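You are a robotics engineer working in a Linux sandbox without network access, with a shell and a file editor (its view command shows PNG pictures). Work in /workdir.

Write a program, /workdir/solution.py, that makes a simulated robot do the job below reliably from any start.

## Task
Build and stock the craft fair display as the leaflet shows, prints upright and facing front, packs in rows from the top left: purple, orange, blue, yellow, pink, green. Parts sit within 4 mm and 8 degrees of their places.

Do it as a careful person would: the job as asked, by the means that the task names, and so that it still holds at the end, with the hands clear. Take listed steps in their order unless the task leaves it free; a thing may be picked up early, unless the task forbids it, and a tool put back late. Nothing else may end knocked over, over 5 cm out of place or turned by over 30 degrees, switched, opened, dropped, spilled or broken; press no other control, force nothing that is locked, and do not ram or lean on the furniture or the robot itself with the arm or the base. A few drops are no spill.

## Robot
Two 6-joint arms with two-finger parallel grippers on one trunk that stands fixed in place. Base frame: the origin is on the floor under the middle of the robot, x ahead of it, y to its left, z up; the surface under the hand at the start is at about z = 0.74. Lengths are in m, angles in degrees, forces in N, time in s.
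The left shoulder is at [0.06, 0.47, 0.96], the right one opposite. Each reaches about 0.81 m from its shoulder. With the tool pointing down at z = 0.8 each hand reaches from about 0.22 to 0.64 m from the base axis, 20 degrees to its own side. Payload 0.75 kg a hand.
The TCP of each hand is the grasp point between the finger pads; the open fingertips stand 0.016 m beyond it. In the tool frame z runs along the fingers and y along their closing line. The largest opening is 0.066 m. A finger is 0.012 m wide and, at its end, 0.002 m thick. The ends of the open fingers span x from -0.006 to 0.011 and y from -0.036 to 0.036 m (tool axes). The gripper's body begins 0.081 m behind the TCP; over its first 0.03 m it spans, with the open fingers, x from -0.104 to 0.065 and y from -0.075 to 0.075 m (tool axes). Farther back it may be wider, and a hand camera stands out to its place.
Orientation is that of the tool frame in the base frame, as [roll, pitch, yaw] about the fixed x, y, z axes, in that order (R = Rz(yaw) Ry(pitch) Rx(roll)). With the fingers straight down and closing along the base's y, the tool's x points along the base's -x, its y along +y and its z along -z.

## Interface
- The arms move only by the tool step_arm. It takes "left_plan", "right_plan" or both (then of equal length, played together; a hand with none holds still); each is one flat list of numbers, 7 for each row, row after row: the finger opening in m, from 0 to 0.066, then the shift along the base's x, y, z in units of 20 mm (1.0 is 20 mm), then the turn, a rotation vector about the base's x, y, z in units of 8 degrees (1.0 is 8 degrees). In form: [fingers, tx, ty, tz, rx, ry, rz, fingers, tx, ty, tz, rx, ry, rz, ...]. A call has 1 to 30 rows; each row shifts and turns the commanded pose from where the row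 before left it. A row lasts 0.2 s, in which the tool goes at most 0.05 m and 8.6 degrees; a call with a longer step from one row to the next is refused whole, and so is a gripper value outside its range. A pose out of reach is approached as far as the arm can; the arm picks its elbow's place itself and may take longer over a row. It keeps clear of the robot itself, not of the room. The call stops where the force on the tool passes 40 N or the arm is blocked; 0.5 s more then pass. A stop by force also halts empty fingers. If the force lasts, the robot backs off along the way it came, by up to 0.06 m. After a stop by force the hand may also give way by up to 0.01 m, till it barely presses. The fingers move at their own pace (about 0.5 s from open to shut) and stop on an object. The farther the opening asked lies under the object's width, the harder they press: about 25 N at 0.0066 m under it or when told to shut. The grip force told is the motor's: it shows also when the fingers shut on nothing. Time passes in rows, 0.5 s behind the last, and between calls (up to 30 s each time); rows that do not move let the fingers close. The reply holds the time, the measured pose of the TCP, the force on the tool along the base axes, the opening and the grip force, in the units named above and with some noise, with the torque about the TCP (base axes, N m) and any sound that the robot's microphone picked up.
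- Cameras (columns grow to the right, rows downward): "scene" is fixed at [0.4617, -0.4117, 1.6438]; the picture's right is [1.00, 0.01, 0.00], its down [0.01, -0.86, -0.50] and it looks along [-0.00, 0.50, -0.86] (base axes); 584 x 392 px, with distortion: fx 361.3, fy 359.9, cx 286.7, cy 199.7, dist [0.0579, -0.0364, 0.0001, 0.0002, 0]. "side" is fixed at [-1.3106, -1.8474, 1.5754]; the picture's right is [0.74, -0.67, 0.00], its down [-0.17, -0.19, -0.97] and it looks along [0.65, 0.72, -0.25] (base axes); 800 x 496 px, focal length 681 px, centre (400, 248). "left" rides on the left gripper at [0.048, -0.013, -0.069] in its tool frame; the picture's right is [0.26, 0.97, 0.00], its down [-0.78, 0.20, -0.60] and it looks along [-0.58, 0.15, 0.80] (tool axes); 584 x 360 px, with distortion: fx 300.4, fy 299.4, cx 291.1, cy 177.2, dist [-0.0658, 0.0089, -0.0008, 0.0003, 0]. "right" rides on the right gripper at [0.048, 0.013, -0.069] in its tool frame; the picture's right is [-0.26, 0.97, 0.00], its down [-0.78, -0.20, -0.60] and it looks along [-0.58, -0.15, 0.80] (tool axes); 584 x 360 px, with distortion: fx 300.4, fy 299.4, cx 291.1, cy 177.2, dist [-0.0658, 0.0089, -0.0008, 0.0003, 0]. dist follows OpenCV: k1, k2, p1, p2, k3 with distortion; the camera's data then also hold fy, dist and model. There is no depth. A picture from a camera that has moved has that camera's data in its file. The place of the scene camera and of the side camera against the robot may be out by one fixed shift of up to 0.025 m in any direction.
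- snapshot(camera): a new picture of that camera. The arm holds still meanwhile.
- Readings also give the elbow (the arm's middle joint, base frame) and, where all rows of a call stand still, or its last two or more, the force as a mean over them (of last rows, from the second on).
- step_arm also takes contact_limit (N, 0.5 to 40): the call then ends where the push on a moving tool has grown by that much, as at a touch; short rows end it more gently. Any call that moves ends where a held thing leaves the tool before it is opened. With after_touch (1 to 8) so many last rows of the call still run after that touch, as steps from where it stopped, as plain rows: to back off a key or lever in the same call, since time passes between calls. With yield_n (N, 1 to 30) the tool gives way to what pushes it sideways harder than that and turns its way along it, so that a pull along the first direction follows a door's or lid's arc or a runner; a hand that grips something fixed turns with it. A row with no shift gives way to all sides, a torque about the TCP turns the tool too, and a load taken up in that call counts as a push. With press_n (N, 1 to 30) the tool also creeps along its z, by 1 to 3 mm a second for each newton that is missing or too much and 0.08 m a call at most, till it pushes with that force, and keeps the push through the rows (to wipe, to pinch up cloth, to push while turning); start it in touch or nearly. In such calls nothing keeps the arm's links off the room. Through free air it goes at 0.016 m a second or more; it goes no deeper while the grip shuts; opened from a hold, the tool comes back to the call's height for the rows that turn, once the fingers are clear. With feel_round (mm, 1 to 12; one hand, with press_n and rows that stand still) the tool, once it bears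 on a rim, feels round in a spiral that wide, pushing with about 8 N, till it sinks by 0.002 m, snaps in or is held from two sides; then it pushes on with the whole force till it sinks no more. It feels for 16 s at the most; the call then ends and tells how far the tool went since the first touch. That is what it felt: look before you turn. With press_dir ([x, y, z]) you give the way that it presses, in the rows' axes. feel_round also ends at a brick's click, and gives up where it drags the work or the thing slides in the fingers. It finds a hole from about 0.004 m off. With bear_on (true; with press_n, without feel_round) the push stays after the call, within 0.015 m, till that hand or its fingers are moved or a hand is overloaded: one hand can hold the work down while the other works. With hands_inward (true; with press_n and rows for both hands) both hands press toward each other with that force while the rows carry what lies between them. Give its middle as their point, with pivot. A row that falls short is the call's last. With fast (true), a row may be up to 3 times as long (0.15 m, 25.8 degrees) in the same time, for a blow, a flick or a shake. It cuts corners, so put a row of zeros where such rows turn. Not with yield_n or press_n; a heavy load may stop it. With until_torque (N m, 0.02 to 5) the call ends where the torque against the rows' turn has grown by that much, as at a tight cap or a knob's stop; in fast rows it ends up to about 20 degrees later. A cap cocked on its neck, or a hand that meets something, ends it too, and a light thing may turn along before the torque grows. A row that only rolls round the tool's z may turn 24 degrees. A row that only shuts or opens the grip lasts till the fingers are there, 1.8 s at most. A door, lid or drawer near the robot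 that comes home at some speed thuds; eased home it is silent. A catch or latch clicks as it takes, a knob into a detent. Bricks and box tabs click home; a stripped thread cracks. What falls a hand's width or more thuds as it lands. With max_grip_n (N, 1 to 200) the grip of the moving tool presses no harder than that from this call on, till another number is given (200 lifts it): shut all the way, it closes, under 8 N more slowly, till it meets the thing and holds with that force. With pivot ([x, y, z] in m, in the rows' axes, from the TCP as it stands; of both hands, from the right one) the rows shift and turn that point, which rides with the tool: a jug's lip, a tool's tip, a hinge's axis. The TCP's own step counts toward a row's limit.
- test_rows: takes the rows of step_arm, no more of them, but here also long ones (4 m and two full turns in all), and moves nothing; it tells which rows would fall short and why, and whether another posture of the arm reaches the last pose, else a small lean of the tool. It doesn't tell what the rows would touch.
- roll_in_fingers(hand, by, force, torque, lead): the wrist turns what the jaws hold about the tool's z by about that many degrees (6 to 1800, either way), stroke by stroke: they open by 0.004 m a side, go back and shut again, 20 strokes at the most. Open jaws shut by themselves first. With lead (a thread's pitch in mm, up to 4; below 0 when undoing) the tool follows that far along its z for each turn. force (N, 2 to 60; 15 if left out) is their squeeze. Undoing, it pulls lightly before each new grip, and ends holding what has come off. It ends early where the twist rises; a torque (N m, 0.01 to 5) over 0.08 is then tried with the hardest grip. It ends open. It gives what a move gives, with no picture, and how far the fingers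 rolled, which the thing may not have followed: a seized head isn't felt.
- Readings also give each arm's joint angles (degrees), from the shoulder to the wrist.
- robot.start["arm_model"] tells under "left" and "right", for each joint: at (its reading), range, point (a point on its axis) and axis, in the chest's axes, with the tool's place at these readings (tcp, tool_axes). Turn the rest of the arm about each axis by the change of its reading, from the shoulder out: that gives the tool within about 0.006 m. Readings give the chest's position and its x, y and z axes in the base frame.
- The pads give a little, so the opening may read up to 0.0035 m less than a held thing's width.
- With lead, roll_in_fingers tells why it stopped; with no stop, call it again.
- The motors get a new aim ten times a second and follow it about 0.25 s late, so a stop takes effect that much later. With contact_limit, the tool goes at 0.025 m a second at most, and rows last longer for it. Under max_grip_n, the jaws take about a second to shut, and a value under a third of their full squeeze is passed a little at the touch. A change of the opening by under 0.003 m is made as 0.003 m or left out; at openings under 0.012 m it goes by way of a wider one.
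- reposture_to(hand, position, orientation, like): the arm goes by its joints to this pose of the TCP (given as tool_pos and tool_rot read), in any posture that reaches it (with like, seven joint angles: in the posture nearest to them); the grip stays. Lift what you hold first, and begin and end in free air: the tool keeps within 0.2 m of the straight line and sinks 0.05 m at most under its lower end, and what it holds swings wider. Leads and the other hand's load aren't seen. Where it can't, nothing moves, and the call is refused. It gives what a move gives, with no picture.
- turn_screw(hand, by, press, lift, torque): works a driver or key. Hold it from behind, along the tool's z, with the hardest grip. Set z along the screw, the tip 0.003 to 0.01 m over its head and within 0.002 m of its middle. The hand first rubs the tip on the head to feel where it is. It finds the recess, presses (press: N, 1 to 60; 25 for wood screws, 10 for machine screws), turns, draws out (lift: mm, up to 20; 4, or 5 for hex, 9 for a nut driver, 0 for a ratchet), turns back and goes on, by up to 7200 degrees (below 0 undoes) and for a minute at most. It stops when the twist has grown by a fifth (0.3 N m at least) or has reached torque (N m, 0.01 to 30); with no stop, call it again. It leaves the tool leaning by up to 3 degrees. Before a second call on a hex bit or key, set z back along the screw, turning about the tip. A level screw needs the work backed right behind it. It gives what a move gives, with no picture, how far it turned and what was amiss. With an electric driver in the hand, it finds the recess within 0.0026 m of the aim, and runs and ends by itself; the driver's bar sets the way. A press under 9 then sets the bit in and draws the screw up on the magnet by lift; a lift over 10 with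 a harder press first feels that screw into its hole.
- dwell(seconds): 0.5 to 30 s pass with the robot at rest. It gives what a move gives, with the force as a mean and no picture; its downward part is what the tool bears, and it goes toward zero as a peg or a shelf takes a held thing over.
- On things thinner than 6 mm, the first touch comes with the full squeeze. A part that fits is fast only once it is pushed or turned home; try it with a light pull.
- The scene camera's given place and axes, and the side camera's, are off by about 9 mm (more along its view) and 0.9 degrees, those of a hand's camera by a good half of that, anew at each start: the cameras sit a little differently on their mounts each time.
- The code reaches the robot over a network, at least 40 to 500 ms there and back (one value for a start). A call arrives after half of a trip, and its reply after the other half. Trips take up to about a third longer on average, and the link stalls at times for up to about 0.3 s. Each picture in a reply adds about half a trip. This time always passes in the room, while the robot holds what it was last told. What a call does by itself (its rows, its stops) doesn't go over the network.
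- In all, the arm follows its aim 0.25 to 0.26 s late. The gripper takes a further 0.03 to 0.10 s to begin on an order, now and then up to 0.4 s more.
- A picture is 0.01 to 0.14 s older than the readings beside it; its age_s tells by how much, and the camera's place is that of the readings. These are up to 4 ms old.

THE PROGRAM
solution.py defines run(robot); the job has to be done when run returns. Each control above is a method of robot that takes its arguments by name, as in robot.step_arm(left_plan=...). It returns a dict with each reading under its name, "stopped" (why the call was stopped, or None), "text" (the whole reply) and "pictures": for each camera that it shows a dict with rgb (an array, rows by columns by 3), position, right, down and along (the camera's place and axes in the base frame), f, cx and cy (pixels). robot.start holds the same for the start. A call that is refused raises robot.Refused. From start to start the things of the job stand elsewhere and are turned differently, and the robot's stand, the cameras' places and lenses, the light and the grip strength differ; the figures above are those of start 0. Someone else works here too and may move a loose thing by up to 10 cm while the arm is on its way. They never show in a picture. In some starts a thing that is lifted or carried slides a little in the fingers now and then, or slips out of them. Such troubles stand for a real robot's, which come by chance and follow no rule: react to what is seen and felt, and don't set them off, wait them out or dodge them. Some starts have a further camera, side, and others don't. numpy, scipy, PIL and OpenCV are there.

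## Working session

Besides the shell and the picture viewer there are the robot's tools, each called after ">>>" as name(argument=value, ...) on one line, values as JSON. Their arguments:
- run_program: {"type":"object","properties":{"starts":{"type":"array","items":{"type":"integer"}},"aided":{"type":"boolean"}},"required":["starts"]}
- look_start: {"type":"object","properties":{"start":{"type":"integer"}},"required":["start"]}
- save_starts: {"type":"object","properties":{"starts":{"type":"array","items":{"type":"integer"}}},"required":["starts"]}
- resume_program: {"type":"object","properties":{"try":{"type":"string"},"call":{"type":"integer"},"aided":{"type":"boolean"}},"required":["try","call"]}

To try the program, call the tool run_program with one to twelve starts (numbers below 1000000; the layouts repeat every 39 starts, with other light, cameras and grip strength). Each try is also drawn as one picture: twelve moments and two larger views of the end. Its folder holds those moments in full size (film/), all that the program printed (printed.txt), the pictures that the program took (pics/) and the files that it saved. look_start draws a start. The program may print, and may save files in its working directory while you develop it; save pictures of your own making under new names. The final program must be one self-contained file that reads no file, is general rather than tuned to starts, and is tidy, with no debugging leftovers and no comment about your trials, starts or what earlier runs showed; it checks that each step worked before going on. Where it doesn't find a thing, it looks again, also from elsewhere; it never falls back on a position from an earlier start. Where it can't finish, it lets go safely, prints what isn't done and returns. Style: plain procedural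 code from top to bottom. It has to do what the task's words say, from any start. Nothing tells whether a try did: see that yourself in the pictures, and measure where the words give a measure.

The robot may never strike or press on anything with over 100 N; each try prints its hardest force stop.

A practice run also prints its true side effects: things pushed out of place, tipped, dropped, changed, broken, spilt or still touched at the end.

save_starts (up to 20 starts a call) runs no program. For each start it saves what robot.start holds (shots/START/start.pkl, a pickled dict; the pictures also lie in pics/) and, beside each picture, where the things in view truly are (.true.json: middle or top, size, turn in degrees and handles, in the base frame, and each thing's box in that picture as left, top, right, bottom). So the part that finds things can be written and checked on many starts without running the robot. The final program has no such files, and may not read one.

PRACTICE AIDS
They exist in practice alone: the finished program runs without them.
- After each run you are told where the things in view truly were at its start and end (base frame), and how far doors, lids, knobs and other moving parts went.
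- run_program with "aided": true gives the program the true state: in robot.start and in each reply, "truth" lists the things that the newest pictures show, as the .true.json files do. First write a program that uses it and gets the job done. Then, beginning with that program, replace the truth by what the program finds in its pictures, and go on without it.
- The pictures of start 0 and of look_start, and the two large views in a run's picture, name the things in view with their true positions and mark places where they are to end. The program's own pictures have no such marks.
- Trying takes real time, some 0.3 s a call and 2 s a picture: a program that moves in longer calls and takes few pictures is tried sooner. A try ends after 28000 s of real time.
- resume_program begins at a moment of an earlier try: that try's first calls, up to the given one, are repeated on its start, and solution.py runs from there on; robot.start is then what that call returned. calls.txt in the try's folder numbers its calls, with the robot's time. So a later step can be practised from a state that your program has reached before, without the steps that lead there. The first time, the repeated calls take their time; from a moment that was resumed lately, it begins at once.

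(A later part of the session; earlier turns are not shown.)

```bash
cd /workdir; cat src/60_look.py src/70_plan.py
```

```text
# ---------------------------------------------------------------- looking

DOUBT = {'stored': [0.6, 0.6, 0.3, 1.5, 1.5, 0.8], 'placed': [1, 1, 0.8, 2, 2, 1], 'loose': [3, 3, 1, 1, 1, 2.5],
         'held': [4, 0.8, 4, 1.5, 4, 1.5]}


class Setback(Exception):
    """A step did not come off; the job looks afresh and tries again."""


def finger_items(chain, width):
    return [item(finger_shape(k), chain + [node(frame(Y * k * width / 2))], 'finger') for k in (-1, 1)]


def items_for(world, looking=None):
    items = [item(shape, [], name) for name, shape in world.fixtures.items()]
    items += [item(p.kind.shape, p.chain, p.name) for p in world.parts if p.state != 'missing']
    for arm in world.arms:
        items += finger_items([arm.node], arm.width)
        items += [item(shape, [node(F)], 'arm') for shape, F in zip(link_shapes(), arm_frames(arm, arm.q))]
        if arm is not looking:
            items.append(item(palm_shape(arm.side), [arm.node], 'arm'))
    return items


def known_names(world):
    return set(world.fixtures) | {p.name for p in world.parts if p.state in ('stored', 'placed')}


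def doubt(n, sigma, level=False):
    """Give a node a fresh prior about where it is now; with level, sigma is along the board's axes."""
    axes = carry_over(frame(R=n.T[:3, :3])) if level else np.eye(6)
    n.T0, n.cov = n.T, axes @ np.diag(np.square(sigma)) @ axes.T


def share_found(m, names):
    """The share of the named things' visible edge that the pictures bear out, and how much of it is visible."""
    rows = np.isin(m.name, list(names)) & ~m.crease if m else np.zeros(0, bool)
    return (m.found[rows].mean() if rows.any() else 0), rows.sum()


def hand_view(world, arm):
    picture = world.robot.snapshot(camera=arm.name)['pictures'][arm.name]
    take_pose(arm, read_camera(picture) @ inv(arm.stated_mount))
    arm.plan = [arm.q]
    return make_view(picture, [arm.node, arm.mount])


def frozen(view):
    """The view with its camera and the arms held as they are now."""
    items = [item(it.shape, [node(chain_frame(it.chain))], it.name) for it in view.items if it.name in ('arm', 'finger')]
    return Bag(rgb=view.rgb, lens=view.lens, chain=[node(chain_frame(view.chain))], items=items)


def look(world, arms, parts=(), tries=30, touching=()):
    """Take a picture with each arm, and fit these arms and the parts to it. Gives the measurement."""
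    views = [hand_view(world, arm) for arm in arms]
    for view, arm in zip(views, arms):
        view.items = items_for(world, arm)
    for p in parts:
        doubt(p.node, DOUBT[p.state], level=p.state != 'held')
    carriers = [arm for arm in world.arms if any(arm is a for a in arms) or any(arm.part is p for p in parts)]
    for arm in carriers:
        doubt_tool(arm)
        if any(arm is a for a in touching):
            arm.node.cov = arm.node.cov + np.diag(np.square(spread(1.5, 0.3)))
    free = [thing.node for thing in (*carriers, *parts)]
    known = known_names(world)
    m = fit(views, free, known | {p.name for p in parts}, tries)
    share, amount = share_found(m, known)
    if m is None or (share < 0.4 and amount > 40):
        for n in free:
            n.T, n.post = n.T0, n.cov
        return None
    for arm in carriers:
        if all(arm is not a for a in touching):
            learn_errors(arm)
    m.views = [frozen(view) for view in views]
    return m


def sees(m, part):
    share, amount = share_found(m, [part.name])
    return share > 0.45 and amount >= 12


def calibrate_cameras(world):
    """Find how each hand's camera sits, from the outline of its fingers against the bright room."""
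    views = {arm.name: [] for arm in world.arms}
    for k, (bend, opening) in enumerate([(45, 66), (45, 36), (25, 66), (60, 50), (30, 30), (70, 66)]):
        for arm in world.arms:
            set_opening(arm, opening)
            follow(arm, [arm.q, np.r_[PARKED[:4], bend, 25 * (k // 2)]])
        play(world)
        sure = k > 0
        for arm in world.arms:
            view = hand_view(world, arm)
            view.chain, view.items = [arm.mount], finger_items([], arm.width)
            views[arm.name].append(view)
            if k > 0:
                arm.mount.T = arm.mount.T0
                m = fit(views[arm.name], [arm.mount], tries=200, rounds=4)
                sure &= m is not None and m.found.mean() > 0.5 and np.sqrt(np.diag(m.cov)[:3]).max() < 0.7
        if sure:
            return


def level_picture(view, x, y, z, step):
    """The picture laid out on a level plane: rows along x, columns along y."""
    points = np.stack(np.broadcast_arrays(np.arange(*x, step)[:, None], np.arange(*y, step), float(z)), -1)
    local = put(inv(chain_frame(view.chain)), points)
    pixels = project(view, local)
    return colours_at(view, pixels), in_picture(view, pixels) & (local[..., 2] > 20)


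def find_board(world):
    """Find the mat and the base in the scene camera's picture, and tell the arms where they stand."""
    picture = world.robot.snapshot(camera='scene')['pictures']['scene']
    stated, mat_height, step = read_camera(picture), 748, 5
    view = make_view(picture, [node(stated)])
    colours, inside = level_picture(view, (50, 900), (-650, 850), mat_height, step)
    bright = colours.mean(2)
    bright = np.clip(bright / np.percentile(bright[inside], 75), 0.3, 0.8)
    bright = np.where(inside, bright, 0.55).astype(np.float32)
    cells = np.stack(np.meshgrid(np.arange(-250, 250, step), np.arange(-500, 500, step), 9, indexing='ij'), -1)[:, :, 0]
    options = []
    for yaw in range(-12, 13, 3):
        local = cells @ turn(Z, yaw)
        off_mat = box_distance(world.fixtures['mat'], local - 12 * Z)
        pattern = np.where(off_mat > 0, 1.0 * (off_mat < 30), -0.4) + 1.4 * (box_distance(world.fixtures['base'], local) == 0)
        match = cv2.matchTemplate(bright, pattern.astype(np.float32), cv2.TM_CCOEFF)
        i, j = np.unravel_index(match.argmax(), match.shape)
        options.append((match.max(), 300 + step * i, -150 + step * j, yaw))
    _, x, y, yaw = max(options)
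    camera = node(np.eye(4), [12, 12, 25, 1.2, 1.2, 2])
    view.chain = [camera, node(inv(frame((x, y, mat_height), turn(Z, yaw))) @ stated)]
    view.items = [it for it in items_for(world) if it.name in known_names(world)]
    m = fit([view], [camera], tries=200, rounds=4)
    found = chain_frame(view.chain)
    R = turn(Z, to_six(stated @ inv(found))[5])
    board = frame((stated[:3, 3] - R @ found[:3, 3]) * [1, 1, 0] + mat_height * Z, R)
    for arm in world.arms:
        place_arm(arm, inv(board) @ arm.shoulder)
    world.scene_camera = found
    return share_found(m, ['mat', 'base'])[0] > 0.35


# ---------------------------------------------------------------- planning: room, routes and views

MARGIN, BACK, HOVER = 24, 38, 18
PARKED = np.array([12, -15, 100, 0, 85, 0.0])


def pose_of(part):
    return chain_frame(part.chain)


def in_hand(arm):
    return chain_frame(arm.part.chain[1:])


def other_arm(world, arm):
    return world.arms[arm is world.arms[0]]


def finger_gap(arm):
    return int(round(arm.grip_width if arm.part else arm.opening))


def standing(world, but=None):
    """Everything that stands on the table, as obstacles."""
    parts = [p for p in world.parts if p is not but and p.state in ('stored', 'loose', 'placed')]
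    return [(shape, np.eye(4)) for shape in [*world.fixtures.values(), world.backdrop]] + \
        [(p.kind.bulk, pose_of(p)) for p in parts] + [(world.stand, world.arms[0].first_base @ inv(world.arms[0].shoulder))]


def arm_bodies(arm, q, opening=None):
    """The shapes of an arm and of what it holds, with their clouds and their frames at q."""
    upper, fore, tool = arm_frames(arm, q)
    shapes = [hand_shape(arm.side, finger_gap(arm) if opening is None else opening), *link_shapes()]
    bodies = [(shape, shape.cloud, F) for shape, F in zip(shapes, (tool, upper, fore))]
    if arm.part:
        bodies.append((arm.part.kind.bulk, arm.part.kind.cloud, tool @ in_hand(arm)))
    return bodies


def swept_by(arm, postures):
    return [(shape, F) for shape, _, frames in arm_bodies(arm, np.array(postures)) for F in frames]


def room_for(arm, q, obstacles, most=MARGIN, opening=None):
    room = np.full(len(q), float(most))
    for _, cloud, frames in arm_bodies(arm, q, opening):
        close_in(room, cloud, frames, obstacles)
    return room


def posture_cost(q):
    """The price of a nearly stretched elbow or a nearly straight wrist; inf beyond the joints' limits."""
    cost = (np.maximum(48 - q[..., 2], 0) / 14) ** 2 + (np.maximum(32 - q[..., 4], 0) / 10) ** 2
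    return np.where(((q > LOW) & (q < HIGH)).all(-1), cost, np.inf)


def room_cost(room):
    return np.where(room > 2.5, (12 / np.maximum(room, 1)) ** 2, np.inf)


def swing_cost(q, r):
    return np.abs((q - r) * [2, 2, 1.5, 1, 1, 1]).max(-1) / 100


def joint_line(arm, a, b):
    """Postures from a to b, with the rows that it takes to get to each."""
    path = np.linspace(a, b, int(np.abs((b - a) * [7, 7, 5, 2, 2, 1]).max() / 9) + 2)
    tool = tool_at(arm, path)
    far, angle = gap(tool[:-1], tool[1:])
    rows = np.maximum.reduce([far / 40, angle / 7.6, np.abs(np.diff(path, axis=0)).max(1) / 9])
    return path, np.r_[0, np.cumsum(rows + 1e-6)]


def escapes(arm, q):
    """Postures next to q that lead away from the table."""
    tool = tool_at(arm, q)
    moved = joints_for(arm, np.array([raised(tool, 45), raised(tool, 100), raised(drawn_back(tool, 50), 15)]))
    options = np.vstack([moved, q - np.outer([7, 14, 24], np.eye(6)[1])])
    return [q] + list(options[np.isfinite(posture_cost(options)) & (np.abs(options - q).max(1) < 50)])


def find_route(arm, goal, obstacles):
    """The quickest route found that keeps its distance, with the most that it falls short of that distance."""
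    start, rng = arm.plan[-1], np.random.default_rng(0)
    ends = np.array([start, goal])
    end_tools, end_room = tool_at(arm, ends), room_for(arm, ends, obstacles)
    checked = {}

    def shortfall(a, b):
        key = (*a, *b)
        if key not in checked:
            path = joint_line(arm, a, b)[0]
            far, angle = zip(*(gap(T, tool_at(arm, path)) for T in end_tools))
            wanted = (end_room[:, None] - 1.5 + 0.2 * (np.array(far) + np.array(angle))).min(0)
            checked[key] = (np.minimum(wanted, MARGIN) - room_for(arm, path, obstacles)).max()
        return checked[key]

    def duration(route):
        return swing_cost(np.array(route[:-1]), np.array(route[1:])).sum()

    pairs = list(itertools.product(escapes(arm, start), escapes(arm, goal)))
    detours = np.clip((start + goal) / 2 + rng.normal([-8, -20, 10, 0, 0, 0], [15, 15, 15, 20, 20, 20], (12, 6)), LOW, HIGH)
    plain = sorted(([start, a, b, goal] for a, b in pairs), key=duration)
    roundabout = sorted(([start, a, c, b, goal] for a, b in pairs for c in detours), key=duration)
    best = None, np.inf
    for route in plain + roundabout:
        short = -np.inf
        for k in np.argsort([np.abs(b - a).max() for a, b in zip(route, route[1:])]):
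            if short < best[1]:
                short = max(short, shortfall(route[k], route[k + 1]))
        if short < best[1]:
            best = route, short
        if best[1] <= 0 or len(checked) > (160 if best[1] > 4 else 70):
            break
    return best


def follow(arm, route):
    """Queue a route, slower at its ends and bends."""
    for a, b in zip(route, route[1:]):
        path, rows = joint_line(arm, a, b)
        if rows[-1] > 0.01:
            pace = np.ones(int(np.ceil(rows[-1] + 1.2)))
            pace[0], pace[-1] = 0.5, 0.3
            at = np.cumsum(pace) / pace.sum() * rows[-1]
            add_rows(arm, np.array([np.interp(at, rows, joint) for joint in path.T]).T)


def travel(world, arm, goal, then=()):
    """Queue a safe move to the posture goal, with the other arm clear of it and of the postures in then."""
    other, table = other_arm(world, arm), standing(world)
    if len(then) and room_for(arm, np.array([goal, *then]), swept_by(other, other.plan[-1:])).min() < MARGIN:
        travel(world, other, PARKED)
    route, short = find_route(arm, goal, table + swept_by(other, other.plan[len(arm.plan) - 1:-1:2] + other.plan[-1:]))
    if short > 0 and len(other.rows) > len(arm.rows):
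        pause(arm, len(other.rows) - len(arm.rows))
        route, short = find_route(arm, goal, table + swept_by(other, other.plan[-1:]))
    if short > 8 and goal is not PARKED and not other.part and np.abs(other.plan[-1] - PARKED).max() > 5:
        travel(world, other, PARKED)
        return travel(world, arm, goal)
    if short > MARGIN - 6:
        raise Setback(f'no free way for the {arm.name} arm')
    pause(other, max(len(arm.rows) - len(other.rows), 0) * bool(other.rows))
    follow(arm, route)


def hidden(eye, points, obstacles):
    blocked = np.zeros(len(points), bool)
    for shape, T in obstacles:
        local = inv(T)
        blocked |= ray_hits(shape, put(local, eye), (points - eye) @ local[:3, :3].T) < 1
    return blocked


def find_view(world, arm, points, near, far, others, apart_from=None, slope=(15, 80)):
    """A posture from which the arm's camera sees the points, clear of the table's things and of the others.
    With apart_from, it looks across that direction. Gives None if there is no such posture."""
    rng, count = np.random.default_rng(world.effort), 5000
    down, heading, distance = np.radians(rng.uniform(*slope, count)), rng.uniform(-2.2, 2.2, count), rng.uniform(near, far, count)
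    sight = np.c_[np.cos(down) * np.cos(heading), np.cos(down) * np.sin(heading), -np.sin(down)]
    right = unit(np.cross(sight, rng.normal(size=(count, 3))))
    cameras = frame(points.mean(0) - sight * distance[:, None], np.stack([right, np.cross(sight, right), sight], -1))
    cameras = cameras @ frame(R=turn(X, 7))
    q = joints_for(arm, cameras @ inv(arm.mount.T))
    seen = put(inv(cameras), points)
    framed = (np.abs(seen[..., 0]) < 0.9 * seen[..., 2]) & (np.abs(seen[..., 1]) < 0.55 * seen[..., 2])
    cost = 0.5 * posture_cost(q) + 1.2 * swing_cost(q, arm.plan[-1]) + distance / 100
    if apart_from is not None:
        cost += 4 * (sight @ apart_from) ** 4
    chosen = np.argsort(cost + 4 * (1 - framed.mean(1)))[:250]
    chosen = chosen[np.isfinite(cost[chosen])]
    obstacles = standing(world) + others
    chosen = chosen[room_for(arm, q[chosen], obstacles, MARGIN + 6, WIDE_OPEN) >= MARGIN + 6][:40]
    for k in chosen:
        own = [(hand_shape(arm.side, WIDE_OPEN), cameras[k] @ inv(arm.mount.T))]
        eye = put(cameras[k], 12 * Z)
        cost[k] += 0.7 / ((framed[k] & ~hidden(eye, points, obstacles + own)).mean() + 0.02) ** 1.5
    return q[chosen[cost[chosen].argmin()]] if len(chosen) else None


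# ---------------------------------------------------------------- planning: grips and handovers

HANDOVER_COST = 7


def some_grips(grips, rows):
    return Bag(T=grips.T[rows], width=grips.width[rows], cost=grips.cost[rows])


def held_grip(arm):
    return Bag(T=inv(in_hand(arm))[None], width=np.array([arm.grip_width]), cost=np.zeros(1))


def grip_costs(kind, grips):
    """The price of a grip by itself: far from the part's middle, its weight has a long lever."""
    return grips.cost + (length(put(grips.T, PAD) - kind.shape.centre) / 60) ** 2


def station_costs(arm, kind, grips, pose, lift, obstacles):
    """The price of taking or leaving the part at pose with each grip, and the posture there."""
    T = pose @ grips.T
    stops = np.stack([T, drawn_back(T, 12), drawn_back(T, 25), drawn_back(T, BACK), raised(T, lift / 2), raised(T, lift)])
    q = joints_for(arm, stops[[0, 3, 5]])
    lever = (np.cross(put(pose, kind.shape.centre) - put(T, PAD), Z) * T[:, :3, 1]).sum(1)
    looking_up = np.maximum((T @ arm.mount.T)[:, 2, 2] + 0.5, 0)
    cost = posture_cost(q).max(0) + (lever / 30) ** 2 + 3 * looking_up + swing_cost(q[0], PARKED) / 2
    cost[np.abs(q - q[0]).max((0, 2)) > 40] = np.inf
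    for width in np.unique(grips.width):
        rows = np.flatnonzero(np.isfinite(cost) & (grips.width == width))
        room = np.full(len(rows), 14.0)
        for k, stop in enumerate(stops[:, rows]):
            close_in(room, hand_shape(arm.side, opening_for(width) if k < 4 else int(width)).cloud, stop, obstacles)
        close_in(room, link_shapes()[1].cloud, arm_frames(arm, q[0, rows])[1], obstacles)
        cost[rows] += room_cost(room)
    return cost, q[0]


def hands_room(giver, given, taken):
    """The room between the two hands for each pair of grips, as one comes in and the other leaves."""
    room = np.full(len(given.T), 16.0)
    for a, b in set(zip(given.width, taken.width)):
        rows = np.flatnonzero((given.width == a) & (taken.width == b))
        part = room[rows]
        for leave, come in [(0, 0), (0, 19), (19, 0), (0, BACK), (BACK, 0)]:
            frames = inv(drawn_back(given.T[rows], leave)) @ drawn_back(taken.T[rows], come)
            close_in(part, hand_shape(-giver.side, opening_for(b)).cloud, frames,
                     [(hand_shape(giver.side, opening_for(a)), np.eye(4))])
        room[rows] = part
    return room


def best_pairs(giver, given, before, taken, after, limit, count=4):
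    """The cheapest pairs of grips that fit on the part together, as (price, giver's grip, taker's grip)."""
    i, j = np.flatnonzero(before < limit), np.flatnonzero(after < limit)
    i, j = np.repeat(i, len(j)), np.tile(j, len(i))
    spine = np.array([(3, 0, 10), (0, 0, -10), (0, 0, -30), (0, 0, -50), (0, 0, -85), (0, 60, -85), (0, -60, -85),
                      (50, 0, -80), (-85, 0, -115), (0, 0, -140)])
    girth = np.array([8, 13, 20, 26, 22, 18, 18, 10, 20, 38])
    order = np.argsort(before[i] + after[j], kind='stable')
    pairs = []
    for first in range(0, min(len(order), 60000), 1500):
        a, b = i[order[first:first + 1500]], j[order[first:first + 1500]]
        if before[a[0]] + after[b[0]] + 1 > limit:
            break
        apart = length(put(given.T[a], spine)[:, :, None] - put(taken.T[b], spine)[:, None]) - girth - girth[:, None]
        likely = apart.min((1, 2)) > np.where(np.maximum(given.width[a], taken.width[b]) > 30, -8, 4)
        a, b = a[likely], b[likely]
        price = before[a] + after[b] + 1.5 * room_cost(hands_room(giver, some_grips(given, a), some_grips(taken, b)))
        pairs = sorted(pairs + [p for p in zip(price, a, b) if p[0] < limit])[:count]
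        if len(pairs) == count:
            limit = pairs[-1][0]
    return pairs


def find_meeting(world, giver, given, taken, near, onward, part):
    """Where in the air the part can change hands: its pose, or None. near and onward are the two arms'
    postures before and after; given and taken are single grips."""
    taker, rng, count = other_arm(world, giver), np.random.default_rng(world.effort), 3000
    between = (giver.base[:3, 3] + taker.base[:3, 3]) / 2
    middles = np.c_[rng.uniform(-150, -30, count), between[1] + rng.uniform(-110, 110, count), rng.uniform(150, 290, count)]
    swings = rng.normal(size=(count, 3)) * rng.uniform(10, 80, (count, 1))
    R = Rotation.from_rotvec(swings, degrees=True).as_matrix() @ (tool_at(giver, near) @ inv(given.T[0]))[:3, :3]
    poses = frame(middles, R) @ frame(-part.kind.shape.centre)
    stops = [joints_for(arm, np.stack([poses @ g.T, drawn_back(poses @ g.T, BACK + 15)])) for arm, g in ((giver, given), (taker, taken))]
    cost = 2 * (swing_cost(stops[0][0], near) + swing_cost(stops[1][0], onward)) + swing_cost(stops[1][0], taker.q)
    for q in stops:
        cost += 2 * posture_cost(q - [0, 0, 12, 0, 8, 0]).max(0) + np.where(np.abs(q[1] - q[0]).max(1) < 30, 0, np.inf)
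    chosen = np.argsort(cost)[:150]
    chosen = chosen[np.isfinite(cost[chosen])]
    room, table = np.full(len(chosen), MARGIN + 6.0), standing(world, part)
    close_in(room, part.kind.cloud, poses[chosen], table)
    for arm, q, grip in zip((giver, taker), stops, (given, taken)):
        for k in (0, 1):
            close_in(room, hand_shape(arm.side, opening_for(grip.width[0])).cloud, tool_at(arm, q[k, chosen]), table)
    for k in chosen[room >= MARGIN + 6][:20]:
        bodies = [arm_bodies(arm, q[:, k], 20)[:3] for arm, q in zip((giver, taker), stops)]
        spare = np.full(2, float(MARGIN))
        for mine, theirs in (bodies, bodies[::-1]):
            for _, cloud, frames in mine:
                close_in(spare, cloud, frames, [(shape, F[0]) for shape, _, F in theirs[1:]])
        if spare.min() >= MARGIN:
            return poses[k]
    return None


def ends_for(world, part, goal, lift, obstacles):
    """For each arm, the price of leaving the part at its goal with each grip, the way round and the posture."""
    ends = {}
    for arm in world.arms:
        found = [station_costs(arm, part.kind, part.kind.grips, goal @ spin(2, t), lift, obstacles) for t in part.kind.turns]
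        cost, q = (np.array(column) for column in zip(*found))
        way, rows = cost.argmin(0), np.arange(cost.shape[1])
        ends[arm.name] = Bag(cost=cost[way, rows] + grip_costs(part.kind, part.kind.grips), q=q[way, rows])
    return ends


def plan_from(world, part, arm, grips, before, postures, ends, limit, twice=False):
    """The cheapest way on from one of the grips by a handover, or by two, as a plan; None if there is none."""
    taker, all_grips = other_arm(world, arm), part.kind.grips
    after, onward = ends[taker.name].cost, ends[taker.name].q
    if twice:
        between, after = grip_costs(part.kind, all_grips), np.full(len(after), np.inf)
        firsts = best_pairs(arm, grips, before, all_grips, between, limit, 300)
        usable = np.where(np.isin(np.arange(len(after)), [b for _, _, b in firsts]), between, np.inf)
        for price, a, _ in reversed(best_pairs(taker, all_grips, usable, all_grips, ends[arm.name].cost, limit, 12)):
            after[a] = price + HANDOVER_COST
        onward = np.tile(PARKED, (len(after), 1))
    for price, a, b in best_pairs(arm, grips, before, all_grips, after, limit - HANDOVER_COST, 8):
        given, taken = some_grips(grips, [a]), some_grips(all_grips, [b])
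        pose = find_meeting(world, arm, given, taken, postures[a], onward[b], part)
        if pose is not None:
            return Bag(cost=price + HANDOVER_COST, part=part, arm=arm, grip=given, taken=taken, meeting=pose)
    return None


def lift_for(part):
    return (part.kind.depth if part.state == 'placed' else 12 * (part.state == 'stored')) + HOVER + 6


def plan_pick(world, parts, ends, limit=90):
    """The cheapest of the parts to bring to the goal, with the arm and the grip to take it by."""
    best, starts = None, []
    for part, arm in itertools.product(parts, world.arms):
        grips = part.kind.grips
        cost, q = station_costs(arm, part.kind, grips, pose_of(part), lift_for(part), standing(world, part))
        starts.append((part, arm, cost + grip_costs(part.kind, grips), q))
        total = cost + ends[arm.name].cost + swing_cost(q, ends[arm.name].q)
        if total.min() < limit:
            limit = total.min()
            best = Bag(cost=limit, part=part, arm=arm, grip=some_grips(grips, [total.argmin()]), taken=None)
    for twice in (False, True):
        for part, arm, cost, q in sorted(starts, key=lambda s: s[2].min()):
            if cost.min() + HANDOVER_COST * (1 + 3 * twice) < limit:
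                plan = plan_from(world, part, arm, part.kind.grips, cost, q, ends, limit, twice)
                if plan:
                    best, limit = plan, plan.cost
    return best
```

```bash
cd /workdir; cat src/80_skill.py src/90_run.py tail.py build.py rl.py dev.py; ls runs
```

```text
# ---------------------------------------------------------------- handling

def move(world, touching=()):
    """Play the queued rows. A stop or a lost part is a setback."""
    stopped = play(world, touching)
    for arm in world.arms:
        if arm.part and arm.width < 0.5 * arm.held_width:
            part = let_go(arm, 'missing')
            raise Setback(f'the {part.name} has slipped out')
    if stopped:
        raise Setback(f'stopped: {stopped}')


def take_hold(arm, part, grip):
    """Note that the part rides on the arm now; the pads have centred it and set it square to them."""
    nominal = inv(grip.T[0] @ frame(PAD))
    slip = to_six(inv(arm.node.T @ frame(PAD)) @ pose_of(part) @ inv(nominal)) * [1, 0, 1, 0, 1, 0]
    part.node, part.state = node(from_six(slip)), 'held'
    part.chain = [arm.node, node(frame(PAD)), part.node, node(nominal)]
    arm.part, arm.grip_width, arm.held_width = part, grip.width[0], arm.width


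def let_go(arm, state):
    part, arm.part = arm.part, None
    set_down(part, pose_of(part), state)
    return part


def stand_off(arm, T, width, obstacles, least=BACK):
    """How far behind the grip T the hand is clear, and whether its fingers can open wide there."""
    backs = np.arange(BACK, 115, 12.0)
    q = joints_for(arm, np.array([drawn_back(T, back) for back in backs]))
    narrow, wide = (room_for(arm, q, obstacles, 18, opening) for opening in (opening_for(width), WIDE_OPEN))
    usable = np.cumprod(np.r_[True, (np.isfinite(posture_cost(q)) & (narrow > 2.5))[1:]])
    k = np.argmax(usable * (100 + narrow + 4 * (wide > 14) - 0.06 * np.abs(backs - least)))
    return backs[k], WIDE_OPEN if wide[k] > 14 else opening_for(width)


def go_empty(world, arm, goal, opening, then=()):
    """Queue a move of an empty hand; its fingers open further only at the end."""
    arm.opening = min(arm.opening, opening)
    travel(world, arm, goal, then)
    arm.opening = opening
    for row in arm.rows[-2:]:
        row[0] = opening / 1000
    pause(arm, 1)


def close_on(world, arm, part, grip):
    """Put the open fingers round the part and shut them. Tells whether they have stopped on it."""
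    T, width = pose_of(part) @ grip.T[0], grip.width[0]
    tips = corners((-5, 10), (0,), (-5, 16))
    set_opening(arm, opening_for(width), 1)
    glide(arm, drawn_back(T, 27))
    move(world)
    line_up(world, arm, drawn_back(T, 27), tips, T[:3, :3], [3, min(2.5, (arm.opening - width) / 4), 6], 3)
    glide(arm, T, 8)
    move(world)
    line_up(world, arm, T, tips, T[:3, :3], [2, 1.2, 2], 2)
    set_opening(arm, 0, 2)
    move(world, [arm])
    return -4 < arm.width - width < 3 and arm.width > 0.8


def back_off(world, arm, width):
    """Open the fingers and draw them straight back till they are clear."""
    set_opening(arm, opening_for(width), 2)
    move(world, [arm])
    other = other_arm(world, arm)
    back = stand_off(arm, arm.node.T, width, standing(world) + swept_by(other, [other.q]))[0]
    glide(arm, drawn_back(arm.node.T, back), 12)
    move(world)


def pick_up(world, plan):
    arm, part, grip = plan.arm, plan.part, plan.grip
    T, lift = pose_of(part) @ grip.T[0], lift_for(part)
    back, opening = stand_off(arm, T, grip.width[0], standing(world), BACK + 12)
    go_empty(world, arm, joints_for(arm, drawn_back(T, back)), opening, [joints_for(arm, T)])
    move(world)
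    if not sees(look(world, [arm], [part]), part):
        part.state = 'missing'
        raise Setback(f'the {part.name} is not where it was')
    if not close_on(world, arm, part, grip):
        back_off(world, arm, grip.width[0])
        raise Setback(f'the grip on the {part.name} has missed')
    take_hold(arm, part, grip)
    glide(arm, raised(arm.node.T, lift), 8)
    move(world)


def hand_over(world, plan):
    giver, taker, part, grip = plan.arm, other_arm(world, plan.arm), plan.part, plan.taken
    T, meeting = plan.meeting @ grip.T[0], joints_for(giver, plan.meeting @ inv(in_hand(giver)))
    back, opening = stand_off(taker, T, grip.width[0], standing(world) + swept_by(giver, [meeting]), BACK + 24)
    travel(world, giver, meeting, [meeting])
    go_empty(world, taker, joints_for(taker, drawn_back(T, back)), opening)
    move(world)
    if not sees(look(world, [taker, giver], [part]), part):
        raise Setback(f'the {part.name} is not seen in the hand')
    if hands_room(giver, held_grip(giver), grip)[0] < 2:
        raise Setback(f'the {part.name} has slid too far to be handed over')
    if not close_on(world, taker, part, grip):
        back_off(world, taker, grip.width[0])
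        raise Setback(f'the other hand has missed the {part.name}')
    let_go(giver, 'held')
    take_hold(taker, part, grip)
    back_off(world, giver, giver.grip_width)


def aim_of(job):
    """The job's goal, shifted as far as what it rests on stands off its own place."""
    shifts = [np.zeros(3)] * (not job.rests_on)
    for under in job.rests_on:
        point, half = job.goal[:3, 3].copy(), under.part.kind.shape.half[1]
        point[1] = np.clip(point[1], *around(under.goal[1, 3], half))
        shifts.append(put(pose_of(under.part) @ inv(under.goal), point) - point)
    return frame(np.mean(shifts, 0) * [1, 1, 0]) @ job.goal


def way_round(part, goal):
    """Of the part's equal ways round, the pose that is nearest to the goal."""
    return min((pose_of(part) @ spin(2, t) for t in part.kind.turns), key=lambda T: gap(T, goal)[1])


def off_place(part, goal):
    """How far the part's seat and middle are from where the goal has them, and how far it is turned."""
    points, T = np.vstack([part.kind.seat, part.kind.shape.centre]), way_round(part, goal)
    return length(put(T, points) - put(goal, points)).max(), gap(T, goal)[1]


def go_and_watch(world, watcher, points, others, apart_from=None):
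    """Queue a move of an empty hand to where its camera sees the points."""
    for near, far in [(130, 230), (230, 380)]:
        q = find_view(world, watcher, points, near, far, others, apart_from)
        if q is not None:
            return go_empty(world, watcher, q, WIDE_OPEN)
    raise Setback('no place to look from')


def put_in(world, arm, job, way):
    part, kind, watcher = arm.part, arm.part.kind, other_arm(world, arm)
    supports = [under.part for under in job.rests_on]

    def tool_for(height):
        return raised(aim_of(job), height) @ spin(2, way) @ inv(in_hand(arm))

    def observe(touching=()):
        if not sees(look(world, [watcher, arm], [part] + supports, touching=touching), part):
            raise Setback(f'the {part.name} is not seen in the hand')

    def height():
        return (pose_of(part) - job.goal)[2, 3]

    def lower(to, touching=()):
        glide(arm, tool_for(to), 4)
        move(world, touching)
        return np.abs(put(pose_of(part) @ spin(2, -way), kind.seat) - put(aim_of(job), kind.seat))[:, :2].max()

    stops = [joints_for(arm, T) for T in (tool_for(kind.depth + HOVER), tool_for(0), drawn_back(tool_for(0), BACK))]
    travel(world, arm, stops[0], stops)
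    points = put(raised(job.goal, kind.depth + 4), np.vstack([kind.seat, kind.shape.centre]))
    go_and_watch(world, watcher, points, swept_by(arm, stops))
    move(world)
    for attempt in range(4):
        observe()
        lower(kind.depth + 11)
        for _ in range(3):
            if lower(kind.depth + 4) < 2:
                break
        lower(kind.depth - 5, [arm])
        for radius in (1.5, 2.5):
            if height() > kind.depth - 2.5:
                circle = radius * turn(Z, np.arange(1, 9) * 60.0) @ X
                add_rows(arm, joints_for(arm, frame(circle) @ tool_for(kind.depth - 5)))
                lower(kind.depth - 6, [arm])
        if height() < kind.depth - 2.5:
            lower(-2, [arm])
        observe([arm])
        if off_place(part, aim_of(job))[0] < 2.5:
            break
        glide(arm, raised(arm.node.T, kind.depth + HOVER - height()), 8)
        move(world)
    else:
        raise Setback(f'the {part.name} does not go in')
    let_go(arm, 'placed')
    set_down(part, way_round(part, job.goal), 'placed')
    back_off(world, arm, arm.grip_width)
    m = look(world, [watcher, arm], [part] + supports)
    far, angle = off_place(part, job.goal)
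    if not sees(m, part) or far > 3.2 or angle > 6:
        raise Setback(f'the {part.name} does not sit right')
    job.part, part.job = part, job


# ---------------------------------------------------------------- the job

def make_part(world, kind, name, pose=None):
    part = Bag(kind=world.kinds[kind], sort=kind, name=name, state='missing', node=node(np.eye(4)), job=None, colour=None)
    part.chain = [part.node]
    if pose is not None:
        set_down(part, pose, 'stored')
    return part


def set_down(part, pose, state):
    part.node, part.state = node(pose), state
    part.chain = [part.node]


def make_world(robot):
    world = Bag(robot=robot, fixtures=fixture_shapes(), kinds=part_kinds(), effort=0, scene_camera=None,
                backdrop=block((245, 300), (-600, 600), (0, 400), LIGHT), stand=block((-300, 190), (-600, 600), (600, 838), DARK),
                arms=[make_arm(robot.start, 'left', -1), make_arm(robot.start, 'right', 1)])
    world.parts = [make_part(world, 'side', f'side {k + 1}', frame(p)) for k, p in enumerate(RACKS)]
    world.parts += [make_part(world, 'pack', f'pack {k + 1}', frame(p)) for k, p in enumerate(PACK_HOLDERS)]
    world.parts += [make_part(world, 'shelf', f'shelf {k + 1}') for k in range(3)]
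    world.parts += [make_part(world, 'sign', 'sign', frame(SIGN_HOLDER)), make_part(world, 'spray', 'spray'),
                    make_part(world, 'tag', 'tag', frame(TAG_HOLDER))]
    return world


def make_jobs():
    """The leaflet's steps, in its order."""
    def job(name, sort, goal, rests_on=(), colour=None):
        return Bag(name=name, sort=sort, goal=goal, rests_on=list(rests_on), colour=colour, part=None)

    sides = [job(f'{name} side', 'side', frame((0, y, 3))) for name, y in zip(('left', 'right'), SIDE_SLOTS)]
    shelves = [job(f'{name} shelf', 'shelf', frame((x, 0, z - NOTCH_DEPTH)), sides)
               for name, (x, z) in zip(('bottom', 'middle', 'top'), STEPS)]
    packs = []
    for k, colour in enumerate(PACK_HUES):
        shelf = shelves[2 - k // 2]
        slot = shelf.goal @ frame((0, 40 - 80 * (k % 2), SHELF_HEIGHT - PACK_DEPTH))
        packs.append(job(f'{colour} pack', 'pack', slot, [shelf], colour))
    return [*sides, *shelves, job('sign', 'sign', frame(SIGN_SLOT), sides), *packs,
            job('tester spray', 'spray', frame(POCKET, turn(Z, -90))), job('price tag', 'tag', frame(TAG_SLOT))]


def plan_held(world, arm, job, ends):
    """How the held part gets to its goal: straight from this hand, with its way round, or by a handover."""
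    part, grip = arm.part, held_grip(arm)
    costs = [station_costs(arm, part.kind, grip, job.goal @ spin(2, t), part.kind.depth + HOVER, standing(world))[0][0]
             for t in part.kind.turns]
    limit = min(min(costs), 90)
    plan = Bag(taken=None, way=part.kind.turns[np.argmin(costs)]) if min(costs) < 90 else None
    for twice in (False, True):
        if limit > ends[arm.name].cost.min() + 3 * HANDOVER_COST * (1 + twice) or plan is None:
            found = plan_from(world, part, arm, grip, np.zeros(1), arm.q[None], ends, limit, twice)
            if found:
                plan, limit = found, found.cost
    if plan is None:
        raise Setback(f'no way to bring the {part.name} to its place')
    return plan


def do_job(world, job):
    parts = [p for p in world.parts if p.sort == job.sort and p.colour == job.colour and not p.job and p.state != 'missing']
    if not parts:
        raise Setback(f'the {job.name} is not found')
    ends = ends_for(world, parts[0], job.goal, parts[0].kind.depth + HOVER, standing(world, parts[0] if len(parts) == 1 else None))
    if not any(arm.part for arm in world.arms):
        plan = plan_pick(world, parts, ends)
        if plan is None:
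            raise Setback(f'no way to take the {job.name}')
        pick_up(world, plan)
        if plan.taken:
            hand_over(world, plan)
    for _ in range(4):
        arm = next(arm for arm in world.arms if arm.part)
        plan = plan_held(world, arm, job, ends)
        if not plan.taken:
            return put_in(world, arm, job, plan.way)
        hand_over(world, plan)
    raise Setback(f'no grip on the {job.name} that reaches its place')


def get_bearings(world):
    calibrate_cameras(world)
    find_board(world)
    views = []
    for middle in ((0, 60, 0), (-30, 300, 0), (-60, 150, 0)):
        for arm in world.arms:
            points = corners((-110, 110), (-110, 110), (0,)) + np.array(middle) * [1, -arm.side, 1]
            other = other_arm(world, arm)
            arm.opening = WIDE_OPEN
            q = find_view(world, arm, points, 340, 420, swept_by(other, other.plan[-1:]), slope=(50, 88))
            if q is not None:
                travel(world, arm, q)
        move(world)
        for arm in world.arms:
            m = look(world, [arm], tries=300)
            views += m.views if m else []
    return views


def run(robot):
    world, jobs = make_world(robot), make_jobs()
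    views = get_bearings(world)
    find_parts(world, views)
    for job in jobs:
        for attempt in range(3):
            world.effort = attempt
            try:
                do_job(world, job)
                break
            except Setback as setback:
                print(f'{job.name}: {setback}')
                for arm in world.arms:
                    arm.rows, arm.plan = [], [arm.q]
        else:
            break
    for arm in world.arms:
        travel(world, arm, PARKED)
    play(world)


# ================================================================ DEV TAIL
import pickle, time, os, traceback
np.set_printoptions(precision=2, suppress=True, linewidth=200)
DEV = Bag(f=None, clock=0, n=0, pics=[], calls=[], world=None, truth=None, t0=time.time(), looks=[], depth=0)
def log(*a):
    print('%6.1f' % DEV.clock, *a, file=DEV.f, flush=True)
class Spy:
    def __init__(s, r): s.r, s.start, s.Refused = r, r.start, r.Refused
    def __getattr__(s, name):
        def call(**kw):
            t = time.time(); rep = getattr(s.r, name)(**kw); DEV.n += 1
            DEV.clock = rep.get('clock', DEV.clock); DEV.last = rep
            if 'truth' in rep: DEV.truth = rep['truth']
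            DEV.calls.append((name, kw, {k: v for k, v in rep.items() if k != 'pictures'}, time.time() - t))
            if rep.get('stopped'): log('  STOPPED', rep['stopped'], rep['text'][:300])
            for line in rep['text'].split('\n'):
                if 'sound' in line or 'heard' in line: log('  SOUND', line[:200])
            return rep
        return call
def draw(view, scale=1.5):
    im = cv2.resize(np.clip(view.rgb, 0, 255).astype(np.uint8), None, fx=scale, fy=scale, interpolation=cv2.INTER_CUBIC)
    s = edge_samples(view, [k for k, it in enumerate(view.items) if len(it.shape.p)], 4)
    if len(s.p):
        wh, we = edge_candidates(view, s, 3, 2); ok = (we * np.exp(-.5 * (wh / .5) ** 2)).sum(1) > .1
        for p, o in zip(s.pixel, ok):
            x, y = ((p + .5) * scale - .5); cv2.circle(im, (int(x * 16), int(y * 16)), 14, (0, 255, 0) if o else (255, 0, 0), -1, cv2.LINE_AA, 4)
    return np.ascontiguousarray(im[::-1, ::-1])
def snapshot_state(world):
    return dict(arms=[{k: (v if k not in ('part',) else (v and v.name)) for k, v in vars(a).items() if k not in ('rows',)} for a in world.arms],
                parts=[dict(name=p.name, sort=p.sort, state=p.state, colour=p.colour, chain=p.chain, node=p.node) for p in world.parts])
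_hand_view = hand_view
def hand_view(world, arm):
    v = _hand_view(world, arm); DEV.pics.append((DEV.n, arm.name, v.rgb.astype(np.uint8), v.lens, arm.q.copy(), arm.width)); return v
_look = look
def look(world, arms, parts=(), tries=30, **kw):
    before = pickle.dumps(snapshot_state(world)); old = [pose_of(p) for p in parts]; tools = [a.node.T for a in arms]; t = time.process_time()
    m = _look(world, arms, parts, tries, **kw); t = time.process_time() - t
    DEV.looks.append(dict(n=DEV.n, arms=[a.name for a in arms], parts=[p.name for p in parts], before=before, after=pickle.dumps(snapshot_state(world)), pics=list(range(len(DEV.pics) - len(arms), len(DEV.pics))), truth=DEV.truth))
    out = ['  look#%d n%d' % (len(DEV.looks) - 1, DEV.n), '%.1fs' % t, 'known %.2f/%d' % share_found(m, known_names(world) - {p.name for p in parts})]
    for a, T in zip(arms, tools): out += [a.name[0], to_six(inv(T) @ a.node.T).round(1)]
    log(*out)
    for p, T in zip(parts, old):
        log('      ', p.name, p.state, '%.2f/%d' % share_found(m, [p.name]), 'at', to_six(pose_of(p)).round(1), 'moved', to_six(inv(T) @ pose_of(p)).round(1), 'sd', np.sqrt(np.diag(p.node.post)).round(1), *(['slip', to_six(p.node.T).round(1)] if p.state == 'held' else []))
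    return m
_play = play
def play(world, touching=()):
    want = {a.name: (a.plan[-1], len(a.rows)) for a in world.arms if a.rows}
    r = _play(world, touching)
    for a in world.arms:
        if a.name in want:
            q, n = want[a.name]; T = tool_at(a, q)
            log('    play n%d' % DEV.n, a.name[0], n, 'at', a.node.T[:3, 3].round(1), 'miss', (a.node.T - T)[:3, 3].round(1), 'dq', (a.q - q).round(2), 'w %.1f' % a.width, 'F', np.array(DEV.last[a.name + '_ft_force']))
    return r
def gs(g): T = g.T[0]; return 'w%d p%s a%s c%s' % (g.width[0], put(T, PAD).round().astype(int), T[:3, 2].round(2), T[:3, 0].round(2))
def traced(name, describe):
    f = globals()[name]
    def g(*a, **kw):
        log(name.upper(), describe(*a, **kw), 'real %.0f' % (time.time() - DEV.t0))
        try: return f(*a, **kw)
        except Setback as e: log('SETBACK in', name, e); raise
    globals()[name] = g
traced('do_job', lambda w, j: j.name)
traced('pick_up', lambda w, p: '%s %s cost %.1f %s' % (p.part.name, p.arm.name, p.cost, gs(p.grip)))
traced('hand_over', lambda w, p: '%s at %s' % (gs(p.taken), to_six(p.meeting).round()))
traced('put_in', lambda w, a, j, way: '%s %s' % (a.name, gs(held_grip(a))))
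if 'find_parts' not in globals():
    def find_parts(world, views):
        things = DEV.truth0; base = np.array(next(t for t in things if t['name'] == 'display base')['centre']) * 1000 - [0, 0, 7]
        shelves = [p for p in world.parts if p.sort == 'shelf']
        for t in things:
            c = np.array(t['centre']) * 1000 - base
            if 'shelf' in t['name']: set_down(shelves.pop(), frame(c, turn(Z, t['yaw'] + 90)) @ frame(-11 * Z), 'loose')
            if 'spray' in t['name']: set_down(next(p for p in world.parts if p.sort == 'spray'), frame(c, turn(Z, t['yaw'])) @ frame((-7.5, 0, -51)), 'loose')
        for p, c in zip([p for p in world.parts if p.sort == 'pack'], 'purple green yellow orange pink blue'.split()): p.colour = c
_make_world = make_world
def make_world(robot):
    DEV.world = _make_world(robot); return DEV.world
_make_jobs = make_jobs
def make_jobs():
    DEV.jobs = _make_jobs()[:JOB_LIMIT]; return DEV.jobs
_run = run
def run(robot):
    DEV.f = open('log.txt', 'w'); DEV.truth0 = DEV.truth = robot.start.get('truth'); DEV.t0 = time.time()
    try: _run(Spy(robot))
    except Exception: print(traceback.format_exc()[-1200:]); log(traceback.format_exc())
    for a in DEV.world.arms: log(a.name, 'errors', a.errors[6:], 'mount', to_six(inv(a.mount.T0) @ a.mount.T), 'board', to_six(a.shoulder @ inv(a.base)))
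    pics = [(n, name, cv2.imencode('.png', rgb)[1], lens, q, w) for n, name, rgb, lens, q, w in DEV.pics]
    pickle.dump(dict(pics=pics, calls=DEV.calls, looks=DEV.looks, truth0=DEV.truth0), open('data.pkl', 'wb'))
    print('sim %.0f s, real %.0f s, cpu %.0f s, from %s, calls %d, done %d' % (DEV.clock, time.time() - DEV.t0, time.process_time(), time.strftime('%H:%M:%S', time.gmtime(DEV.t0)), DEV.n, sum(bool(j.part) for j in DEV.jobs)))
import sys,glob
s=''.join(open(f).read() for f in sorted(glob.glob('/workdir/src/*.py')))
if len(sys.argv)>1:
    s+=open('/workdir/tail.py').read()+'JOB_LIMIT = 99\n'+'\n'.join(sys.argv[2:])+'\n'
open('/workdir/solution.py','w').write(s); compile(s,'solution.py','exec'); print(len(s.split('\n')),'lines')
# helpers for logged runs
exec(open('/workdir/dev.py').read()); exec(src('10','20','30','40','50','60','70','8','90'))
import os
if os.path.exists('/tmp/kinds.pkl') and os.path.getmtime('/tmp/kinds.pkl')>os.path.getmtime('/workdir/src/30_kit.py'): K=pickle.load(open('/tmp/kinds.pkl','rb'))
else: K=part_kinds(); pickle.dump(K,open('/tmp/kinds.pkl','wb'))
part_kinds=lambda:K
ST=pickle.load(open('/workdir/shots/0/start.pkl','rb'))
def run_dir(r): return sorted(glob.glob(f'/workdir/runs/{r}*'))[0]
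def data(r): return pickle.load(open(run_dir(r)+'/data.pkl','rb'))
def world_at(d,k,when='after'):
    s=pickle.loads(d['looks'][k][when]); w=make_world(Bag(start=ST))
    for p,sp in zip(w.parts,s['parts']): vars(p).update(sp)
    for a,sa in zip(w.arms,s['arms']): vars(a).update(sa); a.part=next((p for p in w.parts if p.name==sa['part']),None)
    return w
def pic_view(d,i,w):
    n,name,png,lens,q,width=d['pics'][i]; arm=w.arms[name=='right']
    v=Bag(rgb=cv2.imdecode(png,cv2.IMREAD_COLOR).astype(np.float32),lens=lens,chain=[arm.node,arm.mount],arm=arm,q=q,width=width); v.items=items_for(w,arm); return v
def look_views(d,k,when='after'):
    w=world_at(d,k,when); return w,[pic_view(d,i,w) for i in d['looks'][k]['pics']]
if __name__=='__main__' and sys.argv[0].endswith('rl.py'):
    d=data(sys.argv[1]); ims=[];lab=[]
    for k in eval(sys.argv[2]):
        w,vs=look_views(d,k,sys.argv[5] if len(sys.argv)>5 else 'after')
        for v in vs: ims.append(draw(v,float(sys.argv[4]) if len(sys.argv)>4 else 1.3)); lab.append(f'{k} {v.arm.name}')
    montage(ims,int(sys.argv[3]),'/workdir/v/m.png',1,lab)
import pickle,json,time,glob,sys
import numpy as np
np.set_printoptions(precision=2,suppress=True,linewidth=200)
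def src(*names):
    return ''.join(open(f).read() for n in names for f in sorted(glob.glob(f'/workdir/src/{n}*.py')))
from mont import montage,load
def draw(view,scale=2,names=None,crop=None,flip=True):
    im=cv2.resize(np.clip(view.rgb,0,255).astype(np.uint8),None,fx=scale,fy=scale,interpolation=cv2.INTER_CUBIC)
    ch=[k for k,it in enumerate(view.items) if len(it.shape.p) and (names is None or it.name in names)]
    s=edge_samples(view,ch,3)
    if len(s.p):
        wh,we=edge_candidates(view,s,3,2); ok=(we*np.exp(-.5*(wh/.5)**2)).sum(1)>.1
        for p,o in zip(s.pixel,ok):
            x,y=((p+.5)*scale-.5); cv2.circle(im,(int(x*16),int(y*16)),14,(0,255,0) if o else (255,0,0),-1,cv2.LINE_AA,4)
    if flip: im=im[::-1,::-1]
    if crop: im=im[int(crop[1]*scale):int(crop[3]*scale),int(crop[0]*scale):int(crop[2]*scale)]
    return np.ascontiguousarray(im)
def camT(p): 
    U,_,V=np.linalg.svd(np.c_[p['right'],p['down'],p['along']]); return frame(np.array(p['position'])*1000,U@V)
def rectify(view,origin,u,v,w,h,res):
    a,b=np.meshgrid(np.arange(w*res)/res,np.arange(h*res)/res)
    P=np.array(origin)+a[...,None]*np.array(u)+b[...,None]*np.array(v)
    pc=put(inv(chain_frame(view.chain)),P); px=project(view,pc).astype(np.float32)
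    im=cv2.remap(view.rgb,px[...,0],px[...,1],cv2.INTER_CUBIC); im[pc[...,2]<10]=0
    return np.clip(im,0,255).astype(np.uint8)
def ticks(im,u0,du,v0,dv,res,stepmm=10):
    im=np.ascontiguousarray(im);H,W=im.shape[:2]
    for k in range(-1000,1000,stepmm):
        x=(k-u0)/du*res
        if 0<=x<W: 
            cv2.putText(im,str(k),(int(x)+2,12),0,.38,(255,255,0),1)
            for j in range(-1000,1000,stepmm):
                y=(j-v0)/dv*res
                if 0<=y<H: cv2.drawMarker(im,(int(round(x)),int(round(y))),(0,255,255),cv2.MARKER_CROSS,5,1)
        y=(k-v0)/dv*res
        if 0<=y<H: cv2.putText(im,str(k),(2,int(y)-2),0,.38,(255,255,0),1)
    return im
002_start1
004_start0
005_start0
006_start0
007_start0
008_start3
009_start3
010_start0
010_start1
011_start0
012_start0
013_start0
013_start1
013_start2
013_start3
013_start5
013_start8
```

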